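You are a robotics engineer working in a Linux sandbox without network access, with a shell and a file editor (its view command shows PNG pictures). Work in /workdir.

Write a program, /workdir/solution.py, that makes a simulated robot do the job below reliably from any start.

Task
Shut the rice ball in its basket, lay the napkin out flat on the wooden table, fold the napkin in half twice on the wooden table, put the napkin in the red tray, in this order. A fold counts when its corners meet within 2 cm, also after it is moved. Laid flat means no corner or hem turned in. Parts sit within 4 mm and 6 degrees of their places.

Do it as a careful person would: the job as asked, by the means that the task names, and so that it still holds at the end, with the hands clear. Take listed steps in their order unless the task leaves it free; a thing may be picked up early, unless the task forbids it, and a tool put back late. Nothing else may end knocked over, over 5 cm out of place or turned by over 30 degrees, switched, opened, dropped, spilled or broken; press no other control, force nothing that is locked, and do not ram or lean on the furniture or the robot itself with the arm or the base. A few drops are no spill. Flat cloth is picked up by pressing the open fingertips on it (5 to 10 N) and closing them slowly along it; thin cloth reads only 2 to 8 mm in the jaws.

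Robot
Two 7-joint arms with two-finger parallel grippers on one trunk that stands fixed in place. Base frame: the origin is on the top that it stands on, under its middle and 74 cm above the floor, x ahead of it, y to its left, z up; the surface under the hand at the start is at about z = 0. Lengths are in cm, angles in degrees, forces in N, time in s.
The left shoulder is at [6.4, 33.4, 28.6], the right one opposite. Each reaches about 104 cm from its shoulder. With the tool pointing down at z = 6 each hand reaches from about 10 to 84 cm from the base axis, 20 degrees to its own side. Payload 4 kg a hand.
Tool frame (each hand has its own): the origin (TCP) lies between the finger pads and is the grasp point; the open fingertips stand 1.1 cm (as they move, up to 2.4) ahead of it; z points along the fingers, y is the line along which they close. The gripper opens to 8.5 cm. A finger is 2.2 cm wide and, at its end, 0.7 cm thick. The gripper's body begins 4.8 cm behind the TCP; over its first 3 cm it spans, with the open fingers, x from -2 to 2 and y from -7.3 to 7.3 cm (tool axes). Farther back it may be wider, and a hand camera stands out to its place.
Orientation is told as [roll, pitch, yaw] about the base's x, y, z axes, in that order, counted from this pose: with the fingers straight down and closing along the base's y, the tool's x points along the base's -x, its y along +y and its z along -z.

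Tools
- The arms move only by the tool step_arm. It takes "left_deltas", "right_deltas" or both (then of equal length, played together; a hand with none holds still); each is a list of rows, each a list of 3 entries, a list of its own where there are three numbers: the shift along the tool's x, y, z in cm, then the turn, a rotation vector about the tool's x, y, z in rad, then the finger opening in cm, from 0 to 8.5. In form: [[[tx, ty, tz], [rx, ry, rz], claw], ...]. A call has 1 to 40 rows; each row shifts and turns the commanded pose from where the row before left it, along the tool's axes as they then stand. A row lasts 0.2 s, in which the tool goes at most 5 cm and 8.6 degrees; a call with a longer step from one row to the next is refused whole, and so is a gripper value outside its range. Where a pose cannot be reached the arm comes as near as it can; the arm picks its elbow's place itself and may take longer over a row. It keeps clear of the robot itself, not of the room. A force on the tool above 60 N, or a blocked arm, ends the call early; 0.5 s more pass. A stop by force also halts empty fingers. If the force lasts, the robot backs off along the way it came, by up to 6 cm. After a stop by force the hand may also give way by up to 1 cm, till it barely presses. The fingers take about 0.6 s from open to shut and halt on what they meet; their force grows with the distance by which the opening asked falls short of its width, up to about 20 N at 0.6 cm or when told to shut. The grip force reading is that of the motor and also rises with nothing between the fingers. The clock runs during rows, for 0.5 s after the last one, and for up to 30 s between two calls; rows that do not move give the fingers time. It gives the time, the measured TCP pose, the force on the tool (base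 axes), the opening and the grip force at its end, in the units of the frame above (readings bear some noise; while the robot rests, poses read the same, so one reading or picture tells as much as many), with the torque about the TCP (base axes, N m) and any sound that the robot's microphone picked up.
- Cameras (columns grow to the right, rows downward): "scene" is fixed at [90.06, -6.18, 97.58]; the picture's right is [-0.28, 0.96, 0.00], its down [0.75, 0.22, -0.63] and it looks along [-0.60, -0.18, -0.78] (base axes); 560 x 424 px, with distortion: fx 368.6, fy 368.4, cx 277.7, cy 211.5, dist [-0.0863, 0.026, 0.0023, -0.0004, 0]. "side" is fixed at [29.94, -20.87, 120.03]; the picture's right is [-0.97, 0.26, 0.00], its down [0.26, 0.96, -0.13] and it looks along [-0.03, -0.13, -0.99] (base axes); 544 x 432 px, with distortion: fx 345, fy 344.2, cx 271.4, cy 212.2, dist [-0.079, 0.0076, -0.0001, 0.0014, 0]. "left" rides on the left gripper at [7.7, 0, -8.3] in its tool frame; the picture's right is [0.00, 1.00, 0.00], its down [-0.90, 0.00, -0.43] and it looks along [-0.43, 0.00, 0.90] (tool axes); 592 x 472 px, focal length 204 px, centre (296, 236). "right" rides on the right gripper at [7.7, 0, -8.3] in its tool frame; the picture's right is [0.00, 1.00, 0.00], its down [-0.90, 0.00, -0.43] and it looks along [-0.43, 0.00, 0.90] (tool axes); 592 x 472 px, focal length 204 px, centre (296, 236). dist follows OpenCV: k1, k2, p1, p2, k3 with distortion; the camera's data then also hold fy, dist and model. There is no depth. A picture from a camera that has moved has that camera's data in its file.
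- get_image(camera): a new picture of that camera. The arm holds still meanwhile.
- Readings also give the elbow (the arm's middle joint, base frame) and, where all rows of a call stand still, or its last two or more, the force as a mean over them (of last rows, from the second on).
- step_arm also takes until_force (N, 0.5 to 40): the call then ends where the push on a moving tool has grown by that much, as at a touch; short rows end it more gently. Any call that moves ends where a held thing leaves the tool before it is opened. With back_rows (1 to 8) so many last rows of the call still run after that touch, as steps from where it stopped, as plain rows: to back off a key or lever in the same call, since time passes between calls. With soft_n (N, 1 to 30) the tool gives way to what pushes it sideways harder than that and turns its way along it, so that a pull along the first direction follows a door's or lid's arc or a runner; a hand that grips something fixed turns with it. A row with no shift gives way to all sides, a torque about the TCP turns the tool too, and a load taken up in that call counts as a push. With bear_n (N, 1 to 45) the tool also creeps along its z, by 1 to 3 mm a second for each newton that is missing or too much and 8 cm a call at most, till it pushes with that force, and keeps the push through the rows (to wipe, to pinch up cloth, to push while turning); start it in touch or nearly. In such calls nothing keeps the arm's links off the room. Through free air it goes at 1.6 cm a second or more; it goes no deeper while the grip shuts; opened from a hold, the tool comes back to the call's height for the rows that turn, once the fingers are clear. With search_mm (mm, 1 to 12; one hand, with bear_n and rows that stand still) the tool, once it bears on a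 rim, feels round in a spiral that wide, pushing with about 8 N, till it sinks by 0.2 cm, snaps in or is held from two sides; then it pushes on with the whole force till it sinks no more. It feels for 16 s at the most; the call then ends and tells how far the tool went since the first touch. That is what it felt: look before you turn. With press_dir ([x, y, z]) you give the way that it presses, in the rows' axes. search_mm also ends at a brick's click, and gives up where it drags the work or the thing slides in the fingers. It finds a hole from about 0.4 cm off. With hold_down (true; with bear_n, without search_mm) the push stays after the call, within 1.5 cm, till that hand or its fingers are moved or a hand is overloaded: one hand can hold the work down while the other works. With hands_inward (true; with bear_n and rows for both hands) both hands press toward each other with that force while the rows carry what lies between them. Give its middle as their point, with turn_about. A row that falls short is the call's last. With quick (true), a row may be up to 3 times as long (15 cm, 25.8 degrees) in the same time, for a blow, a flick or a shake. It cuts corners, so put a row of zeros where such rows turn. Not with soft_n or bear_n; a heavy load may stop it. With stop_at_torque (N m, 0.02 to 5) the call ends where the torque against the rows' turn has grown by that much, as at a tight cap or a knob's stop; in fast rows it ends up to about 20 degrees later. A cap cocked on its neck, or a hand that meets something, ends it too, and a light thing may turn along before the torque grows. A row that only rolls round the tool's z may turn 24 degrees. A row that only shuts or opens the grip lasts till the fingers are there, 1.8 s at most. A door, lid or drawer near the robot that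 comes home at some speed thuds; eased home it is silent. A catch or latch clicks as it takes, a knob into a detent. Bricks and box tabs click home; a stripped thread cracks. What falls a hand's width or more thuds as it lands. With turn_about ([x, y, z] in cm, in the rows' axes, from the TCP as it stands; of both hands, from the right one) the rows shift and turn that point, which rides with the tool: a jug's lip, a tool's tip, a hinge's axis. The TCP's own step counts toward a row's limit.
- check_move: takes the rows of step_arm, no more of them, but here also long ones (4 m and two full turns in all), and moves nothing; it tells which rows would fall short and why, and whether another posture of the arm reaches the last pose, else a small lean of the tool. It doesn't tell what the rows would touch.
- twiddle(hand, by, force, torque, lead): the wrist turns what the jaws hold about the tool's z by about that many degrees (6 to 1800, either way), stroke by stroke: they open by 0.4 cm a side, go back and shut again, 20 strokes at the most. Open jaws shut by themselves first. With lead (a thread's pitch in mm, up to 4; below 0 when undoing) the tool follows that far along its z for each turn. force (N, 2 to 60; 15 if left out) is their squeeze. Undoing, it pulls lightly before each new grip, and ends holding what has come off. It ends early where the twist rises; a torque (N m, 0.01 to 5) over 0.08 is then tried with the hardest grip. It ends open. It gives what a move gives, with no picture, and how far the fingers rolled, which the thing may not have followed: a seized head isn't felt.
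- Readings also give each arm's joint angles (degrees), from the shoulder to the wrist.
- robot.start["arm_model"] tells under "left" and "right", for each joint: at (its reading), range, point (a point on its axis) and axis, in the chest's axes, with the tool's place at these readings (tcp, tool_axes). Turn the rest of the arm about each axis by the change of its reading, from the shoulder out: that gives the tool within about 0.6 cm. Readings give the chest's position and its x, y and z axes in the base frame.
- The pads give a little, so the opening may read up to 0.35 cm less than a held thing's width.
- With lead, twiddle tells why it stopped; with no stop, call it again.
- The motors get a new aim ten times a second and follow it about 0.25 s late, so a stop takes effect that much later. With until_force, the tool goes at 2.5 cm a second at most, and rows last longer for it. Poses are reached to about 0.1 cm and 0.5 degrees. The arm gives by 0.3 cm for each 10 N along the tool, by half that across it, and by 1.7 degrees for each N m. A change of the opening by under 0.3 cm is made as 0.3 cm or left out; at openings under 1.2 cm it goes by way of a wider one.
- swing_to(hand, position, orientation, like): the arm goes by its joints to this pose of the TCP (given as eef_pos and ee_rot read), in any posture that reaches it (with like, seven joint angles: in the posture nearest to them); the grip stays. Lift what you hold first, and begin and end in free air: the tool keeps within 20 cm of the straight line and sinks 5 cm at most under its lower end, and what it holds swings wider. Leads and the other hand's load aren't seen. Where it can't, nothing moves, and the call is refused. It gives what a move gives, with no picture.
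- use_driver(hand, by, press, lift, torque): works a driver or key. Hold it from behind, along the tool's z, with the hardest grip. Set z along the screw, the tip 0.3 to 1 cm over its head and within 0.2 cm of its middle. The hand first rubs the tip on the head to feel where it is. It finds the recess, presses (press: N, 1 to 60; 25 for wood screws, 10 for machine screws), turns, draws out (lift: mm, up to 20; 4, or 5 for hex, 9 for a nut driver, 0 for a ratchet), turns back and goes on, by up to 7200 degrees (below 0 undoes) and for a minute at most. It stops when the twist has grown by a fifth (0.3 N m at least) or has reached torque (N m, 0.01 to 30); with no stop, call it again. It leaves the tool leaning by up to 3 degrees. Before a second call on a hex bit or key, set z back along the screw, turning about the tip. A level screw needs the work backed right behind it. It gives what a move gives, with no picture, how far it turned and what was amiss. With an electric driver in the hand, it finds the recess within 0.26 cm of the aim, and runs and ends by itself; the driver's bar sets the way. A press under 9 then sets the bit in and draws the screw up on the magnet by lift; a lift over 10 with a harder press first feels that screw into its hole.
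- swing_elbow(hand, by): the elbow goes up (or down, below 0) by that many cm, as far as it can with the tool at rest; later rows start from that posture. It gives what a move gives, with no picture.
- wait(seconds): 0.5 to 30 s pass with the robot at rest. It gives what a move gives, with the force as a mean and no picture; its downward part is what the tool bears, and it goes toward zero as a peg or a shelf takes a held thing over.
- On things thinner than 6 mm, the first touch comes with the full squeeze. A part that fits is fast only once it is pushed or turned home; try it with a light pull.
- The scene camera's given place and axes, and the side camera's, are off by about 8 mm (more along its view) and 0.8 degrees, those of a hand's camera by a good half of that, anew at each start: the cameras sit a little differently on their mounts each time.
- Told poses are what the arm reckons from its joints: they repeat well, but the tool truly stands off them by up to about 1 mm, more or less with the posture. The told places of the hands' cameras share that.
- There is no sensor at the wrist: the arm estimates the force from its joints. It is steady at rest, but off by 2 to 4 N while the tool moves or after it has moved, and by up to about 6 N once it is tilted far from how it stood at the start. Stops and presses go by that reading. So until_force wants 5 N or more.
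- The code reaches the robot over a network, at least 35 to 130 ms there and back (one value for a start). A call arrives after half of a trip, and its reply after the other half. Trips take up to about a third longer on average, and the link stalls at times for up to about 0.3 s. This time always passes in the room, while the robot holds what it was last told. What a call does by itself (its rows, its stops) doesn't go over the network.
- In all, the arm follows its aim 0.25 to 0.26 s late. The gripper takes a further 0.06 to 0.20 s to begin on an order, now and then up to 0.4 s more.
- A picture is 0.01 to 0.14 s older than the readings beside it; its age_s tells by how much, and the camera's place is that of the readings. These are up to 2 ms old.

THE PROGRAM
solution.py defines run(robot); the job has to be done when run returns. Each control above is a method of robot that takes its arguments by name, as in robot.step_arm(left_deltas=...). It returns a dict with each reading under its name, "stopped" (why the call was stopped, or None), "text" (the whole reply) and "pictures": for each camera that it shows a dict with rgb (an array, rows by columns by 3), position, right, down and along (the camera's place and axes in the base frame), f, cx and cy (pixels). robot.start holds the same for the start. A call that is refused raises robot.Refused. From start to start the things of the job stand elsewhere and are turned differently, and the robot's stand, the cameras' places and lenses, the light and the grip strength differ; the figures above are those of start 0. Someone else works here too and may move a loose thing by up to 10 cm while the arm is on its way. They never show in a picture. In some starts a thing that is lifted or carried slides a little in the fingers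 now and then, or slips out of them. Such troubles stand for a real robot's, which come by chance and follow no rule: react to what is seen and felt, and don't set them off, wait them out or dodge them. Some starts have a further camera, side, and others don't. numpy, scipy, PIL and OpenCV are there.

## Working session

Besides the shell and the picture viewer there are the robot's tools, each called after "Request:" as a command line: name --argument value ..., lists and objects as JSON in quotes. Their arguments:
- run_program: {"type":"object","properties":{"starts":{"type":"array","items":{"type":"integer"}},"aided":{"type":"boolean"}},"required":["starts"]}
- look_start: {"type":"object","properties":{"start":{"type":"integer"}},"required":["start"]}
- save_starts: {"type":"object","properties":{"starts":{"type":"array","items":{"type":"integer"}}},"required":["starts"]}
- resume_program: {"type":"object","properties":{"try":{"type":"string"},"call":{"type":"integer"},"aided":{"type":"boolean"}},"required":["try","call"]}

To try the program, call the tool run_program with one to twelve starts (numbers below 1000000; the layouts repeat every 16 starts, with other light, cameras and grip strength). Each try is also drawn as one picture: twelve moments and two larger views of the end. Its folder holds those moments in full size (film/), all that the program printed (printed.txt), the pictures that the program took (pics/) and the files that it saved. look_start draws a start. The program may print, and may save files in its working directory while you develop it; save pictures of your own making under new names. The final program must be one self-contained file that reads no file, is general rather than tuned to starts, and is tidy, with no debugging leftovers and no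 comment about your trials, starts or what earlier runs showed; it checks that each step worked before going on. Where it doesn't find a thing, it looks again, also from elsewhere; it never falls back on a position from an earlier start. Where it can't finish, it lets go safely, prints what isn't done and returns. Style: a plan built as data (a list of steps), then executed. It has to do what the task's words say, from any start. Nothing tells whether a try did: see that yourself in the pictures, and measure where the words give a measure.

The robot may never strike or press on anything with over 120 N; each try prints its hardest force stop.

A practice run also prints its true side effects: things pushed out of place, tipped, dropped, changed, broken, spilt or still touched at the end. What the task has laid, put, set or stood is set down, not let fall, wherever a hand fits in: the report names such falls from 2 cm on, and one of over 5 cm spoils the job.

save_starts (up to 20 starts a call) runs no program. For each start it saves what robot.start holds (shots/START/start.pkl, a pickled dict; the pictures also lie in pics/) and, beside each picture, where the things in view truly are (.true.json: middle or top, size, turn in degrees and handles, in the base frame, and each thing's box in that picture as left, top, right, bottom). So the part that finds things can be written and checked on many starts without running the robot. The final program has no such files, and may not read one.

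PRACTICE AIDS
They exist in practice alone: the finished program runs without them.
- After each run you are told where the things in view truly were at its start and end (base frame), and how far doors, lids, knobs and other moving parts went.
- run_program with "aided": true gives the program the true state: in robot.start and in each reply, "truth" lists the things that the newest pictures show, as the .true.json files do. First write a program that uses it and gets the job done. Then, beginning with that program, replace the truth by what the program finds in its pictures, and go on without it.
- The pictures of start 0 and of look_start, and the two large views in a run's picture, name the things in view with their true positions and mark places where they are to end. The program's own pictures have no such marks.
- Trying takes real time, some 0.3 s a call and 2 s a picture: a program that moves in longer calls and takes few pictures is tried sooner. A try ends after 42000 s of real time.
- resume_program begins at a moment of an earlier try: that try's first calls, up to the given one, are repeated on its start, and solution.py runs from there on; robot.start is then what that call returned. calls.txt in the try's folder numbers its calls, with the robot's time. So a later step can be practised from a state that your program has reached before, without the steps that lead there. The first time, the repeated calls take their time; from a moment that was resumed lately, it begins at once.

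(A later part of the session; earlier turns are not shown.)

```bash
cd /workdir && cat src/32_things_view.py src/35_cloth_view.py src/36_weave_view.py
```

```text
# ---------------------------------------------------------------- seeing the table and what stands on it

BALL_RADIUS, BALL_MIDDLE = 2.65, 2.2
BASKET_RIM, BASKET_FLOOR = 8.0, 3.4
LID_RADIUS, LID_TOP, KNOB_RADIUS, KNOB_TOP = 4.7, 3.8, 1.1, 6.0
LID_SEAT = 4.6           # height of the lid's lower edge when it sits on the basket
BOARD = 1.0              # thickness of the board that things may stand on
TRAY, TRAY_RIM, TRAY_FLOOR = 25.0, 2.0, 0.4


class Tray(namedtuple("Tray", "middle turn")):
    """Where the tray stands and how it is turned."""

    def covers(self, places, margin=0.0):
        sides = np.array([toward(self.turn), toward(self.turn + 90.0)])
        return abs((places - self.middle) @ sides.T).max(-1) < TRAY / 2 + margin

    def rim_pose(self, z):
        """The pose that has the middle of its right-hand rim between the jaws."""
        return pose(self.middle - toward(self.turn + 90.0) * (TRAY / 2 - 0.2), z, self.turn + 180.0)


class Table(namedtuple("Table", "front left right")):
    """The x of the table's front edge and the y of its two ends."""

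    def holds(self, places, margin=0.0):
        x, y = places[..., 0], places[..., 1]
        return (x < self.front + margin) & (y < self.left + margin) & (y > self.right - margin)

    def wood(self, picture):
        """Warmth, redness and light of the bare top in a picture."""
        view = TopView(picture, picture["position"], 30.0, 0.0, 0.5)
        top = view.seen & self.holds(view.grid) & (view.warmth > 0.2) & (view.redness < 0.5)
        if not top.any():
            raise Failed("the table is not in view")
        return [np.median(layer[top]) for layer in (view.warmth, view.redness, view.light)]


def table_edges(picture, side):
    """The front edge and the left (side 1) or right (side -1) end, seen from above the table."""
    view = TopView(picture, picture["position"], 50.0, 0.0, 0.25)
    ahead, across = np.moveaxis(view.grid - picture["position"][:2], -1, 0)
    under = (abs(ahead + 3.0) < 12.0) & (abs(across) < 30.0) & (view.redness < 0.5)
    warmth, light = np.percentile(view.warmth[under], 60), np.median(view.light[under])
    wood = view.seen & (view.warmth > warmth - 0.2) & ((view.light > 0.55 * light) | (view.warmth > warmth))
    top = filled_part(view.morph(view.morph(wood, cv2.MORPH_OPEN, 0.5), cv2.MORPH_CLOSE, 1.0), under)
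    fronts = np.where(top, view.grid[..., 0], -1e3).max(0)[abs(across[0] * side + 14.0) < 18.0]
    ends = np.where(top, view.grid[..., 1] * side, -1e3).max(1)[abs(ahead[:, 0] + 8.0) < 9.0]
    front, end = np.median(fronts), np.median(ends)
    steady = min(np.mean(abs(fronts - front) < 1.0), np.mean(abs(ends - end) < 1.5)) > 0.4
    within = max(front - picture["position"][0], end - picture["position"][1] * side) < 47.0
    return (float(front), float(end * side)) if steady and within else None


def find_tray(picture, table, centre, half):
    view = TopView(picture, centre, half, TRAY_RIM, 0.15)
    red = view.seen & table.holds(view.grid, 6.0) & (view.redness > table.wood(picture)[1] + 0.4)
    red = filled_part(view.morph(red, cv2.MORPH_CLOSE, 0.6), red)
    if red.sum() < 100:
        return None
    middle, sides, turn = cv2.minAreaRect(view.outline(red).astype(np.float32))
    return Tray(np.array(middle), wrap(turn, 90.0)) if np.abs(np.subtract(sides, TRAY)).max() < 2.0 else None


def find_ball(picture, table, centre, half, foot=BOARD / 2):
    """A round, pale, bright patch with nothing blue in it."""
    view = TopView(picture, centre, half, foot + BALL_MIDDLE + 0.6)
    warmth, _, light = table.wood(picture)
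    pale = (abs(view.warmth - warmth + 0.38) < 0.24) & (view.light > 0.6 * light)
    fits = table.holds(view.grid, 2.0) & (view.mean(pale, -1.0, BALL_RADIUS - 0.6) > 0.8)
    return view.peak(view.roundness(BALL_RADIUS - 0.25, BALL_RADIUS + 0.25) * fits, 0.3)


def knob_contrast(view):
    """How much darker and redder each place is than the ring around it."""
    shade = view.redness - 0.5 * np.log(view.light)
    return view.mean(shade, -1.0, KNOB_RADIUS - 0.2) - view.mean(shade, KNOB_RADIUS + 0.7, KNOB_RADIUS + 1.7)


def find_lid(picture, table, centre, half, foot=BOARD / 2):
    """The place of the knob: a small dark round in the middle of a large one."""
    knobs = TopView(picture, centre, half, foot + KNOB_TOP - 0.3)
    discs = TopView(picture, centre, half, foot + LID_TOP)
    disc = cv2.dilate(discs.roundness(LID_RADIUS - 0.25, LID_RADIUS + 0.25), np.ones((13, 13)))
    warm = knobs.mean(knobs.warmth, -1.0, 3.0) > table.wood(picture)[0] - 0.25
    fits = table.holds(knobs.grid, 1.0) & warm & (disc > 0.25) & (knob_contrast(knobs) > 0.15)
    return knobs.peak(knobs.roundness(KNOB_RADIUS - 0.2, KNOB_RADIUS + 0.2) * fits, 0.4)


def find_basket(picture, table, centre, half):
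    """A wicker-coloured ring with no knob in its middle."""
    view = TopView(picture, centre, half, BASKET_RIM)
    knob = cv2.dilate(knob_contrast(TopView(picture, centre, half, KNOB_TOP)) *
                      (view.mean(view.warmth, 2.6, 3.4) < view.mean(view.warmth, -1.0, 2.0) + 0.1), np.ones((15, 15)))
    warm = view.mean(view.warmth, 3.3, 3.9) > table.wood(picture)[0] - 0.05
    return view.peak(view.roundness(3.5, 4.1) * (table.holds(view.grid, 1.0) & warm & (knob < 0.15)), 0.3)


def board_under(picture, table, place, radius):
    """The share of a circle round a thing that runs over the board, and the heading toward that share."""
    view = TopView(picture, place, radius + 8.0, BOARD)
    warmth, _, light = table.wood(picture)
    board = view.morph((abs(view.warmth - warmth + 0.45) < 0.2) & (view.light > 0.6 * light), cv2.MORPH_OPEN, 0.4)
    ring = np.array([toward(a) for a in range(0, 360, 5)])
    on_board = view.at(board, place + ring * radius) > 0.5
    return float(on_board.mean()), heading(ring[on_board].sum(0))


# ---------------------------------------------------------------- seeing the napkin

NAPKIN = 35.0            # side of the napkin
CHECK = NAPKIN / 20      # side of one of its checks

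# u and v run along the two edges; match tells how well the checks fit a true corner that lies
# flat, and blue which of the two edges has a blue stripe along it.
Corner = namedtuple("Corner", "tip u v match blue")


class Cloth:
    """The napkin as one top view shows it."""

    def __init__(self, view, mask):
        self.view, self.mask = view, mask
        self.outline = view.outline(mask)
        self.area = mask.sum() * view.step ** 2
        self.middle = view.grid[mask].mean(0)
        self.depth = view.distance_from(~mask)
        self.corners = sorted(self.find_corners(), key=lambda c: -c.match)

    @classmethod
    def find(cls, view, allowed):
        """The blue checks and the pale ones among them, told from the wood by their colour."""
        usable = view.seen & allowed
        lit = usable & (view.light > 45)
        if lit.sum() < 500:
            return None
        wood = np.percentile(view.warmth[lit], 85)
        blue = view.morph(usable & (view.warmth < wood - 0.95) & (view.rgb[..., 2] > 45), cv2.MORPH_OPEN, 0.2)
        if blue.sum() * view.step ** 2 < 12.0:
            return None
        away = view.distance_from(blue)
        core = view.morph(blue, cv2.MORPH_CLOSE, 2.0)
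        white = np.percentile(view.warmth[core], 85)
        around = (lit & (away > 3.5) & (away < 8.0) & (abs(view.warmth - wood) < 0.3)).astype(np.float32)
        window = (int(20 / view.step),) * 2
        local = (cv2.blur(view.warmth * around, window) + 1e-3 * wood) / (cv2.blur(around, window) + 1e-3)
        bright = view.light > 0.3 * np.percentile(view.light[core], 85)
        pale = usable & (view.warmth < (white + local) / 2) & (away < 3.2) & (bright | core)
        mask = filled_part(view.morph(pale, cv2.MORPH_OPEN, 0.2), blue)
        return cls(view, mask) if mask.sum() * view.step ** 2 > 60.0 else None

    def inside(self, places):
        """How far inside the outline the places lie."""
        return self.view.at(self.depth, places)

    def weave(self, tip, u, v, size=5.2):
        """How well the checks fit those of a corner at tip, and which edges are blue."""
        a, b = np.meshgrid(*[np.arange(0.3, size, 0.2)] * 2, indexing="ij")
        seen = -self.view.at(self.view.warmth, tip + a[..., None] * u + b[..., None] * v)
        seen = unit(seen - seen.mean())
        fits = []
        for blue in ((0, 0), (0, 1), (1, 0), (1, 1)):
            p, q = (b // CHECK + blue[0]) % 2, (a // CHECK + blue[1]) % 2
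            model = 0.25 * (p + q) + 0.5 * p * q
            fits.append((float((unit(model - model.mean()) * seen).sum()), blue))
        return max(fits)

    def find_corners(self):
        line, count = self.outline, len(self.outline)
        ahead, behind = np.roll(line, -25, 0) - line, line - np.roll(line, 25, 0)
        turn = np.degrees(np.arctan2(cross(behind, ahead), (behind * ahead).sum(1)))
        for i in np.flatnonzero((turn > 45) & (turn == maximum_filter1d(turn, 31, mode="wrap"))):
            a, u = fit_line(line[(i + np.arange(6, 50)) % count])
            b, v = fit_line(line[(i - np.arange(6, 50)) % count])
            angle = np.degrees(np.arctan2(cross(u, v), u @ v))
            if 25 < angle < 140:
                tip = a + u * cross(b - a, v) / cross(u, v)
                tip = tip if dist(tip, line[i]) < 1.0 else line[i]
                match, blue = self.weave(tip, u, v)
                yield Corner(tip, u, v, match - max(0.0, abs(angle - 90) - 28) / 100, blue)

    def quad(self):
        """The four points of the outline that span the most, anticlockwise."""
        points = self.outline[::2]
        hull = points[np.sort(cv2.convexHull(points.astype(np.float32), returnPoints=False)[:, 0])]
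        across = hull[None] - hull[:, None]
        sides = cross(across[:, :, None], across[:, None, :])
        i, k = np.unravel_index(np.argmax(sides.max(2) - sides.min(2)), sides.shape[:2])
        return hull[[i, sides[i, k].argmin(), k, sides[i, k].argmax()]]

    def corner_at(self, point, within=1.5):
        near = [c for c in self.corners if dist(c.tip, point) < within]
        return near[0] if near else None


class Weave:
    """The lattice of blue checks on the napkin's top layer; it maps the table to the cloth and back.

    Cloth coordinates are in cm, the first running roughly along x and the second along y.
    """

    def __init__(self, cloth):
        self.cloth = cloth
        view = cloth.view
        blue = (view.warmth < np.mean(np.percentile(view.warmth[cloth.mask], [10, 50]))) & cloth.mask
        _, _, stats, middles = cv2.connectedComponentsWithStats(view.morph(blue, cv2.MORPH_OPEN, 0.3).astype(np.uint8))
        size = stats[:, cv2.CC_STAT_AREA] * (view.step / CHECK) ** 2
        self.places, self.marks = self.chain(view.place(middles[(size > 0.4) & (size < 1.5)]))

    @staticmethod
    def chain(spots):
        """Numbers the spots from the middle outward, each by its step from a neighbour."""
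        steps = (spots[:, None] - spots[None]).reshape(-1, 2) @ [1.0, 1.0j]
        steps = steps[abs(abs(steps) - 2 * CHECK) < 0.5]
        if len(steps) < 8:
            return np.zeros((0, 2)), np.zeros((0, 2))
        first = toward(np.degrees(np.angle((steps ** 4).sum())) / 4)
        frame = 2 * CHECK * np.array([first, left_of(first)])
        found = {(0, 0): int(np.linalg.norm(spots - spots.mean(0), axis=1).argmin())}
        queue = [(0, 0)]
        for i, k in queue:
            for step in ((1, 0), (0, 1), (-1, 0), (0, -1)):
                cell = (i + step[0], k + step[1])
                off = np.linalg.norm(spots - spots[found[i, k]] - step @ frame, axis=1)
                if cell not in found and off.min() < 0.9 and off.argmin() not in found.values():
                    found[cell] = int(off.argmin())
                    queue.append(cell)
        return spots[list(found.values())], 2 * CHECK * np.array(list(found), float)

    @staticmethod
    def carry(points, source, target):
        """Maps points by the affine map that fits the pairs nearest to each."""
        offset = source[None] - np.atleast_2d(points)[:, None]
        far = (offset ** 2).sum(-1)
        weight = np.exp((far.min(1, keepdims=True) - far) / 18.0) + 1e-4
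        design = np.concatenate([np.ones(far.shape + (1,)), offset], -1)
        weighted = (design * weight[..., None]).transpose(0, 2, 1)
        fit = np.linalg.solve(weighted @ design + 1e-6 * np.eye(3), weighted @ target)
        return fit[:, 0].reshape(np.shape(points))

    def on_table(self, marks):
        return self.carry(marks, self.marks, self.places)

    def on_cloth(self, places):
        return self.carry(places, self.places, self.marks)

    def spread_out(self):
        """Whether all of the napkin shows: every blue check, and every corner and hem around them."""
        if len(self.marks) < 90 or not np.allclose(np.ptp(self.marks, axis=0), NAPKIN - 2 * CHECK):
            return False
        low = self.marks.min(0) - CHECK / 2
        seen = np.percentile(self.on_cloth(self.cloth.outline[::3]), [10, 90], axis=0).mean(0)
        middle = low + NAPKIN / 2 - CHECK * (seen < low + (NAPKIN - CHECK) / 2)
        reach = NAPKIN / 2 - 0.6
        hem = np.c_[np.linspace(-reach, reach, 21), np.full(21, reach)]
        border = np.vstack([hem, -hem, hem[:, ::-1], -hem[:, ::-1]])
        return bool(self.cloth.inside(self.on_table(middle + border)).min() > 0.0)

    def middle_line(self, inset):
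        """The ends of the line between two rows of checks that halves the napkin, the rear one first."""
        outline = self.on_cloth(self.cloth.outline[::3])
        across = (np.round(np.percentile(outline[:, 1], [8, 92]).mean() / CHECK - 0.5) + 0.5) * CHECK
        along = outline[abs(outline[:, 1] - across) < 2.5, 0]
        return self.on_table(np.array([[along.min() + inset, across], [along.max() - inset, across]]))


def crease_offset(picture, at, nearest):
    """The step from the jaws' middle to the border between two rows of checks.

    The checks are read on both sides of the jaws, from nearest outward, so that it
    works over the flat cloth and on a ridge that has been pinched up alike.
    """
    view = TopView(picture, at.tips, 7.0, step=0.05)
    across = unit(at.axes[:2, 1])
    strip = at.tips[:2] - np.outer(np.arange(0.0, 1.2, 0.1), toward(at.yaw))
    waves = 1.0
    for side in (1, -1):
        steps = side * (nearest + np.arange(0.025, 2 * CHECK, 0.05))
        shade = view.at(view.warmth, strip[:, None] + np.outer(steps, across)).mean(0)
        waves = waves * (shade @ np.exp(1j * np.pi * steps / CHECK))
    return across * np.angle(-waves) * CHECK / (2 * np.pi)
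```

```bash
cd /workdir && cat src/50_cloth_hands.py src/60_job.py src/70_flatten.py src/80_folds.py
```

```text
# ---------------------------------------------------------------- handling cloth

EMPTY, JAMMED = 0.08, 0.45      # the jaws read less with no cloth, and more with a crumple in them

# The opening at the start of a pinch, how hard the fingertips bear on the cloth, and the steps in which they close.
Pinch = namedtuple("Pinch", "opening press step")
DEEP = Pinch(5.0, 9.0, 0.6)
FINE = Pinch(3.2, 13.0, 0.33)
EDGE = Pinch(4.0, 8.0, 0.4)
CORNER = Pinch(6.0, 6.0, 0.5)


def holding(rig, hands):
    return all(rig.gap(h) > EMPTY for h in hands)


def hover(rig, grips, opening, height=2.5):
    return rig.travel_all({h: g.shifted(z=height) for h, g in grips.items()}, gap=opening)


def touch_down(rig, grips, opening):
    """Brings the fingertips just above the cloth; gives what each hand's force reads there."""
    shorter = 1.3 * (opening / 8.5) ** 3
    rig.sweep({h: [g.shifted(z=0.4 - shorter)] for h, g in grips.items()}, 2.5, gap=opening)
    return {h: float(np.clip(rig.force(h)[2], -2.0, 5.0)) for h in grips}


def pinch(rig, grips, kind, drifts=None):
    """From above: presses the open fingertips down and closes them, while each hand moves by its drift.

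    The jaws shut fully only when they are off the table, so it ends with a slight lift.
    """
    bias = touch_down(rig, grips, kind.opening)
    force = kind.press + float(np.mean(list(bias.values())))
    gaps = [*np.arange(kind.opening - kind.step, 1.19, -kind.step), 0.0]
    rig.fingers(grips, [kind.opening] * 5, bear_n=force)
    rig.fingers(grips, gaps, drifts, bear_n=force)
    rig.fingers(grips, [0.0], bear_n=force)
    rig.sweep({h: [rig.pose(h).shifted(z=0.5)] for h in grips}, 0.6)
    log('   PINCH', [rig.gap(h) for h in grips], 'bias', list(bias.values())); nap('pinched')  #DEV
    return holding(rig, grips)


def stroke(rig, spots, shift):
    """Presses the fingertips lightly on the cloth and draws it along the table."""
    hover(rig, spots, 2.0)
    force = 4.0 + float(np.mean(list(touch_down(rig, spots, 2.0).values())))
    rig.fingers(spots, [2.0] * 3, bear_n=force)
    rig.play(rig.rows({h: [rig.pose(h).shifted(shift)] for h in spots}, 1.5), bear_n=force)
    rig.rise(spots, 6.0)
    nap('stroked')  #DEV


def let_go(rig, hands):
    rig.fingers(hands, [2.0, 3.5, 5.0])
    rig.rise(hands)


class Pair:
    """Both hands, with the cloth hanging from the line between them.

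    The line's heading runs from the left hand to the right one; turns tells by how
    much each hand must turn till its grip lies along that line.
    """

    def __init__(self, rig, splay=0.0, turns=None):
        self.rig, self.splay = rig, splay
        self.measure()
        self.yaws = {h: rig.pose(h).yaw - self.line + (turns[h] if turns else 0.0) for h in HANDS}

    def measure(self):
        a, b = (self.rig.pose(h).tips for h in HANDS)
        self.middle, self.height = (a + b)[:2] / 2, (a + b)[2] / 2
        self.line, self.width = wrap(heading(b - a) + 90.0) - 90.0, dist(a, b)

    def poses(self, middle, height, line=None, width=None, pitch=0.0):
        line, width = self.line if line is None else line, width or self.width
        along = toward(line)
        return {h: self.rig.reachable(h, middle - side * along * width / 2, height, line + self.yaws[h],
                                      side * along * self.splay + left_of(along) * pitch, level=False)
                for h, side in zip(HANDS, (1, -1))}

    def sweep(self, stations, speed, **options):
        arrived = self.rig.sweep({h: [poses[h] for poses in stations] for h in HANDS}, speed, **options)
        self.measure()
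        return arrived

    def hang(self, middle, height, line, width):
        """Lifts the cloth and carries it to where it is to be laid from."""
        stations = [{h: self.rig.pose(h).shifted(z=0.12 * height) for h in HANDS}]
        for moved, risen, widened in ((0.3, 0.6, 0.5), (0.7, 0.95, 1.0), (1.0, 1.0, 1.0)):
            stations.append(self.poses(self.middle + (middle - self.middle) * moved, height * risen,
                                       self.line + (line - self.line) * moved,
                                       self.width + (width - self.width) * widened))
        arrived = self.sweep(stations, 3.5)
        for hand in HANDS:
            self.rig.raise_elbow(hand)
        nap('hung')  #DEV
        return arrived

    def tighten(self, most):
        """Draws the hands apart till the cloth is taut between them."""
        self.sweep([self.poses(self.middle, self.height, width=most)], 0.4, until_force=6.0)
        log('   TIGHT to', self.width, 'most', most, str(self.rig.state['stopped'])[:30], [self.rig.gap(h) for h in HANDS])  #DEV
        if self.rig.state["stopped"]:
            self.width -= 1.0

    def lay(self, way, run, end=0.3, pitch=0.0, speed=3.0):
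        """Brushes the hanging hem over the table and lays the rest down after it, to the line's left (1) or right."""
        ahead, top = left_of(toward(self.line)) * way, self.height
        path = ((5.0, top - 2.8, 0.0), ((run + 3.5) / 2, (top + end) / 2 - 0.3, 0.5), (run - 1.5, end + 2.2, 1.0), (run, end, 1.0))
        arrived = self.sweep([self.poses(self.middle + ahead * gone, height, pitch=way * pitch * share)
                              for gone, height, share in path], speed)
        nap('laid')  #DEV
        return arrived


# ---------------------------------------------------------------- looking about

class Job:
    """The robot, and what it has found out about the things on the table."""

    def __init__(self, robot):
        self.rig = Rig(robot)
        self.table = self.tray = self.tray_home = self.basket = self.cloth = None

    def picture_over(self, hand, xy, height, yaw=None):
        self.rig.travel(hand, self.rig.look_pose(hand, xy, height, yaw))
        return self.rig.picture(hand)

    def rest_pose(self, hand):
        """A place at the hand's own side, out of the other's way and view."""
        xy = (36.0, 28.0 if hand == "left" else -36.0)
        bearing = self.rig.arms[hand].bearing(xy)
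        return pose(xy, 24.0, np.clip(self.rig.pose(hand).yaw, bearing + 50.0, bearing + 310.0))

    def rest(self, hand):
        if dist(self.rig.pose(hand).p, self.rest_pose(hand).p) > 2.0:
            self.rig.travel(hand, self.rest_pose(hand))

    def cloth_in(self, picture, centre, half, z=0.1, beside_tray=True):
        view = TopView(picture, centre, half, z)
        allowed = self.table.holds(view.grid, 1.0)
        for arm in self.rig.arms.values():
            allowed &= np.linalg.norm(view.grid - arm.base, axis=-1) > 7.0
        if beside_tray:
            allowed &= ~self.tray.covers(view.grid, 0.7)
        cloth = Cloth.find(view, allowed)
        show(cloth)  #DEV
        return cloth

    def view_cloth(self, centre, height, half, z=0.1, **options):
        """Looks down on the napkin with the right hand's camera, the left hand being out of the way."""
        self.rig.travel_all({"left": self.rest_pose("left"), "right": self.rig.look_pose("right", centre, height)})
        self.cloth = self.cloth_in(self.rig.picture("right"), centre, half, z, **options)
        return self.cloth

    def cloth_below(self, hand, z=0.1):
        """The part of the napkin around the place that the hand hovers over."""
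        return self.cloth_in(self.rig.picture(hand), self.rig.pose(hand).tips, 11.0, z)

    @property
    def work_place(self):
        """The middle of the clear part of the table, where the napkin is laid out."""
        return np.array([self.table.front - 20.0, min(-2.0, self.table.left - TRAY - 22.5)])


def calibrate(job, hand, spot):
    """Finds how the hand's camera sits on its mount, from two pictures that agree."""
    rig, found = job.rig, []
    for shift, z in ((0.0, 12.0), (3.0, 14.0), (-3.0, 10.0), (6.0, 17.0), (-6.0, 8.0), (0.0, 22.0)):
        rig.travel(hand, pose(np.add(spot, (shift, 0.0)), z, 90.0), gap=8.5, over=8.0)
        error = mount_error(rig.picture(hand), rig.pose(hand), rig.gap(hand))
        log('   CAL', hand, None if error is None else np.round(error * 10))  #DEV
        if error is not None:
            agreeing = [e for e in found if dist(e, error) < 0.15]
            if agreeing:
                rig.mounts[hand] += (agreeing[0] + error) / 2
                return
            found.append(error)
    if found:
        rig.mounts[hand] += np.median(found, axis=0)


# ---------------------------------------------------------------- the tray

def look_at_tray(job):
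    last = job.tray.middle
    for shift, height in (((0.0, -6.0), 36.0), ((0.0, -10.0), 46.0), ((-6.0, -16.0), 46.0), ((6.0, -4.0), 46.0)):
        spot = last + shift
        picture = job.picture_over("left", (spot[0], min(spot[1], job.table.left - 20.0)), height, 180.0)
        tray = find_tray(picture, job.table, last, 32.0)
        log('   TRAY', tray, TRUTH.get('red tray', {}).get('centre'), TRUTH.get('red tray', {}).get('yaw'))  #DEV
        if tray:
            job.tray = tray
            return tray
    raise Failed("the tray is not to be seen")


def slide_tray(job, goal, within):
    """Takes the tray by its rim and slides it along the table, till it is seen to stand at the goal."""
    rig = job.rig
    job.rest("right")
    for attempt in range(5):
        tray = look_at_tray(job)
        turn = wrap(goal.turn - tray.turn, 90.0)
        if dist(tray.middle, goal.middle) < within and abs(turn) < 4.0:
            return True
        if attempt < 4 and rig.travel("left", tray.rim_pose(6.5), gap=3.2, over=10.0):
            if rig.go("left", tray.rim_pose(3.4), speed=2.5, until_force=12.0):
                rig.fingers(["left"], [0.0, 0.0])
                if rig.gap("left") > 0.15:
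                    rig.go("left", Tray(goal.middle, tray.turn + turn).rim_pose(3.4), speed=3.0)
                    job.tray = goal
                rig.fingers(["left"], [2.5])
            rig.rise(["left"])
    return False


# ---------------------------------------------------------------- laying the napkin out

CORNER_DEPTH = 1.3       # how far inside its tip a corner is taken


def take_corners(job, corners, cameras_out=False, turns=None):
    """Squeezes each corner, given by its tip and the way into the cloth, between the fingertips.

    That draws in the hem, so each hand gives way toward the other as it closes.
    """
    rig, grips = job.rig, {}
    for hand, (tip, inward) in corners.items():
        spot = tip + inward * CORNER_DEPTH
        yaw = heading(inward) if cameras_out else rig.pick_yaw(hand, spot, heading(inward), (turns or {}).get(hand, 0.0))
        grips[hand] = rig.reachable(hand, spot, 0.0, yaw)
    hover(rig, grips, CORNER.opening, 10.0)
    for hand, (tip, _) in corners.items():
        cloth = job.cloth_below(hand)
        corner = cloth and cloth.corner_at(tip)
        log('   CORNER', hand, tip, corner and (corner.tip - tip) * 10)  #DEV
        if corner:
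            grips[hand] = grips[hand].shifted(corner.tip - tip)
    left, right = ((grips.get(h) or rig.pose(h)).tips[:2] for h in HANDS)
    give = unit(right - left) * 0.75 * (CORNER_DEPTH + FINGER_WIDTH / 2)
    return pinch(rig, grips, CORNER, {"left": give, "right": -give})


def lay_curtain(job, way):
    """Lets the napkin hang from the hem between the hands and lays it down, forward (way 1) or backward."""
    pair, drop = Pair(job.rig), NAPKIN - 2.0
    end = job.work_place + (way * (NAPKIN / 2 - 1.0) - 0.5, 0.0)
    pair.hang(end - (way * (drop + 2.0), 0.0), drop + 2.0, -90.0, min(pair.width, 28.0))
    pair.tighten(32.0)
    pair.lay(way, drop + 2.0)
    let_go(job.rig, HANDS)


# ---------------------------------------------------------------- folding the napkin and putting it away

def ends_of(cloth):
    """The rear and the front pair of the outline's four corners, the left one of each first."""
    corners = sorted(cloth.quad(), key=lambda p: p[0])
    return [np.array(sorted(pair, key=lambda p: -p[1])) for pair in (corners[:2], corners[2:])]


def measures(cloth, lengths, widths):
    """Whether the outline is a quadrangle with its sides along x and along y within these ranges."""
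    if cloth is None:
        return False
    rear, front = ends_of(cloth)
    along, across = np.linalg.norm(front - rear, axis=1), [dist(*rear), dist(*front)]
    log('   SIDES', along, np.array(across), 'fill %.3f' % (cloth.area / np.mean(along) / np.mean(across))); mismatch('')  #DEV
    return (lengths[0] < min(along) and max(along) < lengths[1] and widths[0] < min(across) and max(across) < widths[1]
            and 0.93 < cloth.area / np.mean(along) / np.mean(across) < 1.07)


def pinch_middle_line(job):
    """Pinches up both ends of the line that is to be the crease; tells whether both pinches sit on it."""
    rig = job.rig
    ends = Weave(job.cloth).middle_line(2.0)
    line = heading(ends[1] - ends[0])
    grips = {h: rig.reachable(h, end, 0.0, rig.pick_yaw(h, end, line)) for h, end in zip(HANDS, ends)}
    hover(rig, grips, FINE.opening)
    for hand in HANDS:
        at = rig.pose(hand)
        offset = crease_offset(rig.picture(hand), at, 0.0)
        log('   HOVER', hand, offset)  #DEV
        grips[hand] = at.shifted(offset).at_height(grips[hand].p[2])
    pinch(rig, grips, FINE)
    errors = [np.linalg.norm(crease_offset(rig.picture(h), rig.pose(h), 1.6)) for h in HANDS]
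    log('   ERR', np.array(errors) * 10)  #DEV
    if max(errors) < 0.4 and all(EMPTY < rig.gap(h) < 0.6 for h in HANDS):
        return True
    rig.fingers(HANDS, [3.0])
    rig.rise(HANDS, 4.0)
    stroke(rig, {h: g.shifted((0.0, -11.0)) for h, g in grips.items()}, (0.0, -5.0))
    return False


def fold_once(job):
    """Lifts the napkin by its middle line, so that the halves hang together, and lays it down to the right."""
    rig = job.rig
    for _ in range(4):
        if pinch_middle_line(job):
            break
        cloth = job.view_cloth(job.cloth.middle, 43.0, 26.0)
        if cloth is None or cloth.area < 0.9 * NAPKIN ** 2 or len(Weave(cloth).marks) < 70:
            return False
    else:
        return False
    pair = Pair(rig)
    start = np.array([job.table.front - 22.5, 4.5])
    pair.hang(start, (NAPKIN - FINE.opening) / 2 + 2.4, 0.0, pair.width + 0.3)
    rig.wait(1.0)
    pair.lay(-1, 24.0, 0.4, speed=2.2)
    rig.fingers(HANDS, [1.5])
    rig.sweep({h: [rig.pose(h).shifted((0.0, -ahead), up) for ahead, up in ((1.5, 1.5), (3.0, 5.0), (3.0, 12.0))]
               for h in HANDS}, 2.5, gap=2.5)
    return measures(job.view_cloth(start - (0.0, 15.0), 38.0, 24.0, 0.2), (33.5, 36.2), (16.0, 18.4))


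def fold_again(job):
    """Takes the rear edge by its middle, carries it over to the front edge and brushes it down."""
    rig, hand = job.rig, "left"
    rear, front = (ends.mean(0) for ends in ends_of(job.cloth))
    way, outside = unit(front - rear), 0.4
    spot = rear + way * (EDGE.opening / 2 - outside)
    grip = rig.reachable(hand, spot, 0.0, rig.pick_yaw(hand, spot, heading(way) + 90.0, end=front))
    job.rest("right")
    hover(rig, {hand: grip}, EDGE.opening, 10.0)
    cloth = job.cloth_below(hand, 0.2)
    edge = cloth.outline[np.linalg.norm(cloth.outline - rear, axis=1) < 2.0] if cloth else []
    if len(edge) < 20:
        return False
    log('   EDGE', rear, float((edge.mean(0) - rear) @ way))  #DEV
    grip = grip.shifted(way * ((edge.mean(0) - rear) @ way))
    pinch(rig, {hand: grip}, EDGE, {hand: way * EDGE.opening / 2})
    held, carry = rig.pose(hand), NAPKIN - 2 * (EDGE.opening - outside)

    def along(gone, height):
        return tip_pose(held.tips[:2] + way * gone, height, held.yaw, held.lean)

    arc = ((0.02, 2.0), (0.15, 5.6), (0.5, 8.0), (0.85, 5.6), (1.0, 2.5), (1.0, 0.9))
    rig.go(hand, *[along(carry * share, height) for share, height in arc], speed=2.0)
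    nap('down')  #DEV
    rig.fingers([hand], np.linspace(1.3, 3.0, 4))
    nap('opened')  #DEV
    rig.go(hand, along(carry + 6.0, 1.2), speed=1.0)
    rig.rise([hand])
    return measures(job.view_cloth(front - way * NAPKIN / 4, 30.0, 16.0, 0.3), (16.0, 18.6), (16.0, 18.6))


def put_in_tray(job):
    """Lifts the folded napkin by its two front corners and lays it into the tray, which is brought alongside."""
    rig = job.rig
    beside = Tray(np.array([min(39.0, job.table.front - 12.0), job.cloth.outline[:, 1].max() + TRAY / 2 + 4.5]), 0.0)
    if not slide_tray(job, beside, 1.5):
        raise Failed("the tray could not be brought to the napkin")
    tips = ends_of(job.cloth)[1]
    line = heading(tips[1] - tips[0])
    if not take_corners(job, {"left": (tips[0], toward(line - 45.0)), "right": (tips[1], toward(line - 135.0))}, True):
        let_go(rig, HANDS)
        return False
    pair = Pair(rig)
    end = job.tray.middle + toward(job.tray.turn) * (NAPKIN / 4 - 0.3)
    pair.hang(end - toward(job.tray.turn) * 23.0, NAPKIN / 2 + 1.5, job.tray.turn - 90.0, pair.width)
    rig.picture('scene'); log('   HELD', [rig.gap(h) for h in HANDS])  #DEV
    pair.lay(1, 23.0, TRAY_FLOOR + 0.4, speed=2.2)
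    let_go(rig, HANDS)
    job.view_cloth(job.tray.middle, 30.0, 16.0, TRAY_FLOOR + 0.3, beside_tray=False)
    mismatch('tray')  #DEV
    return True
```

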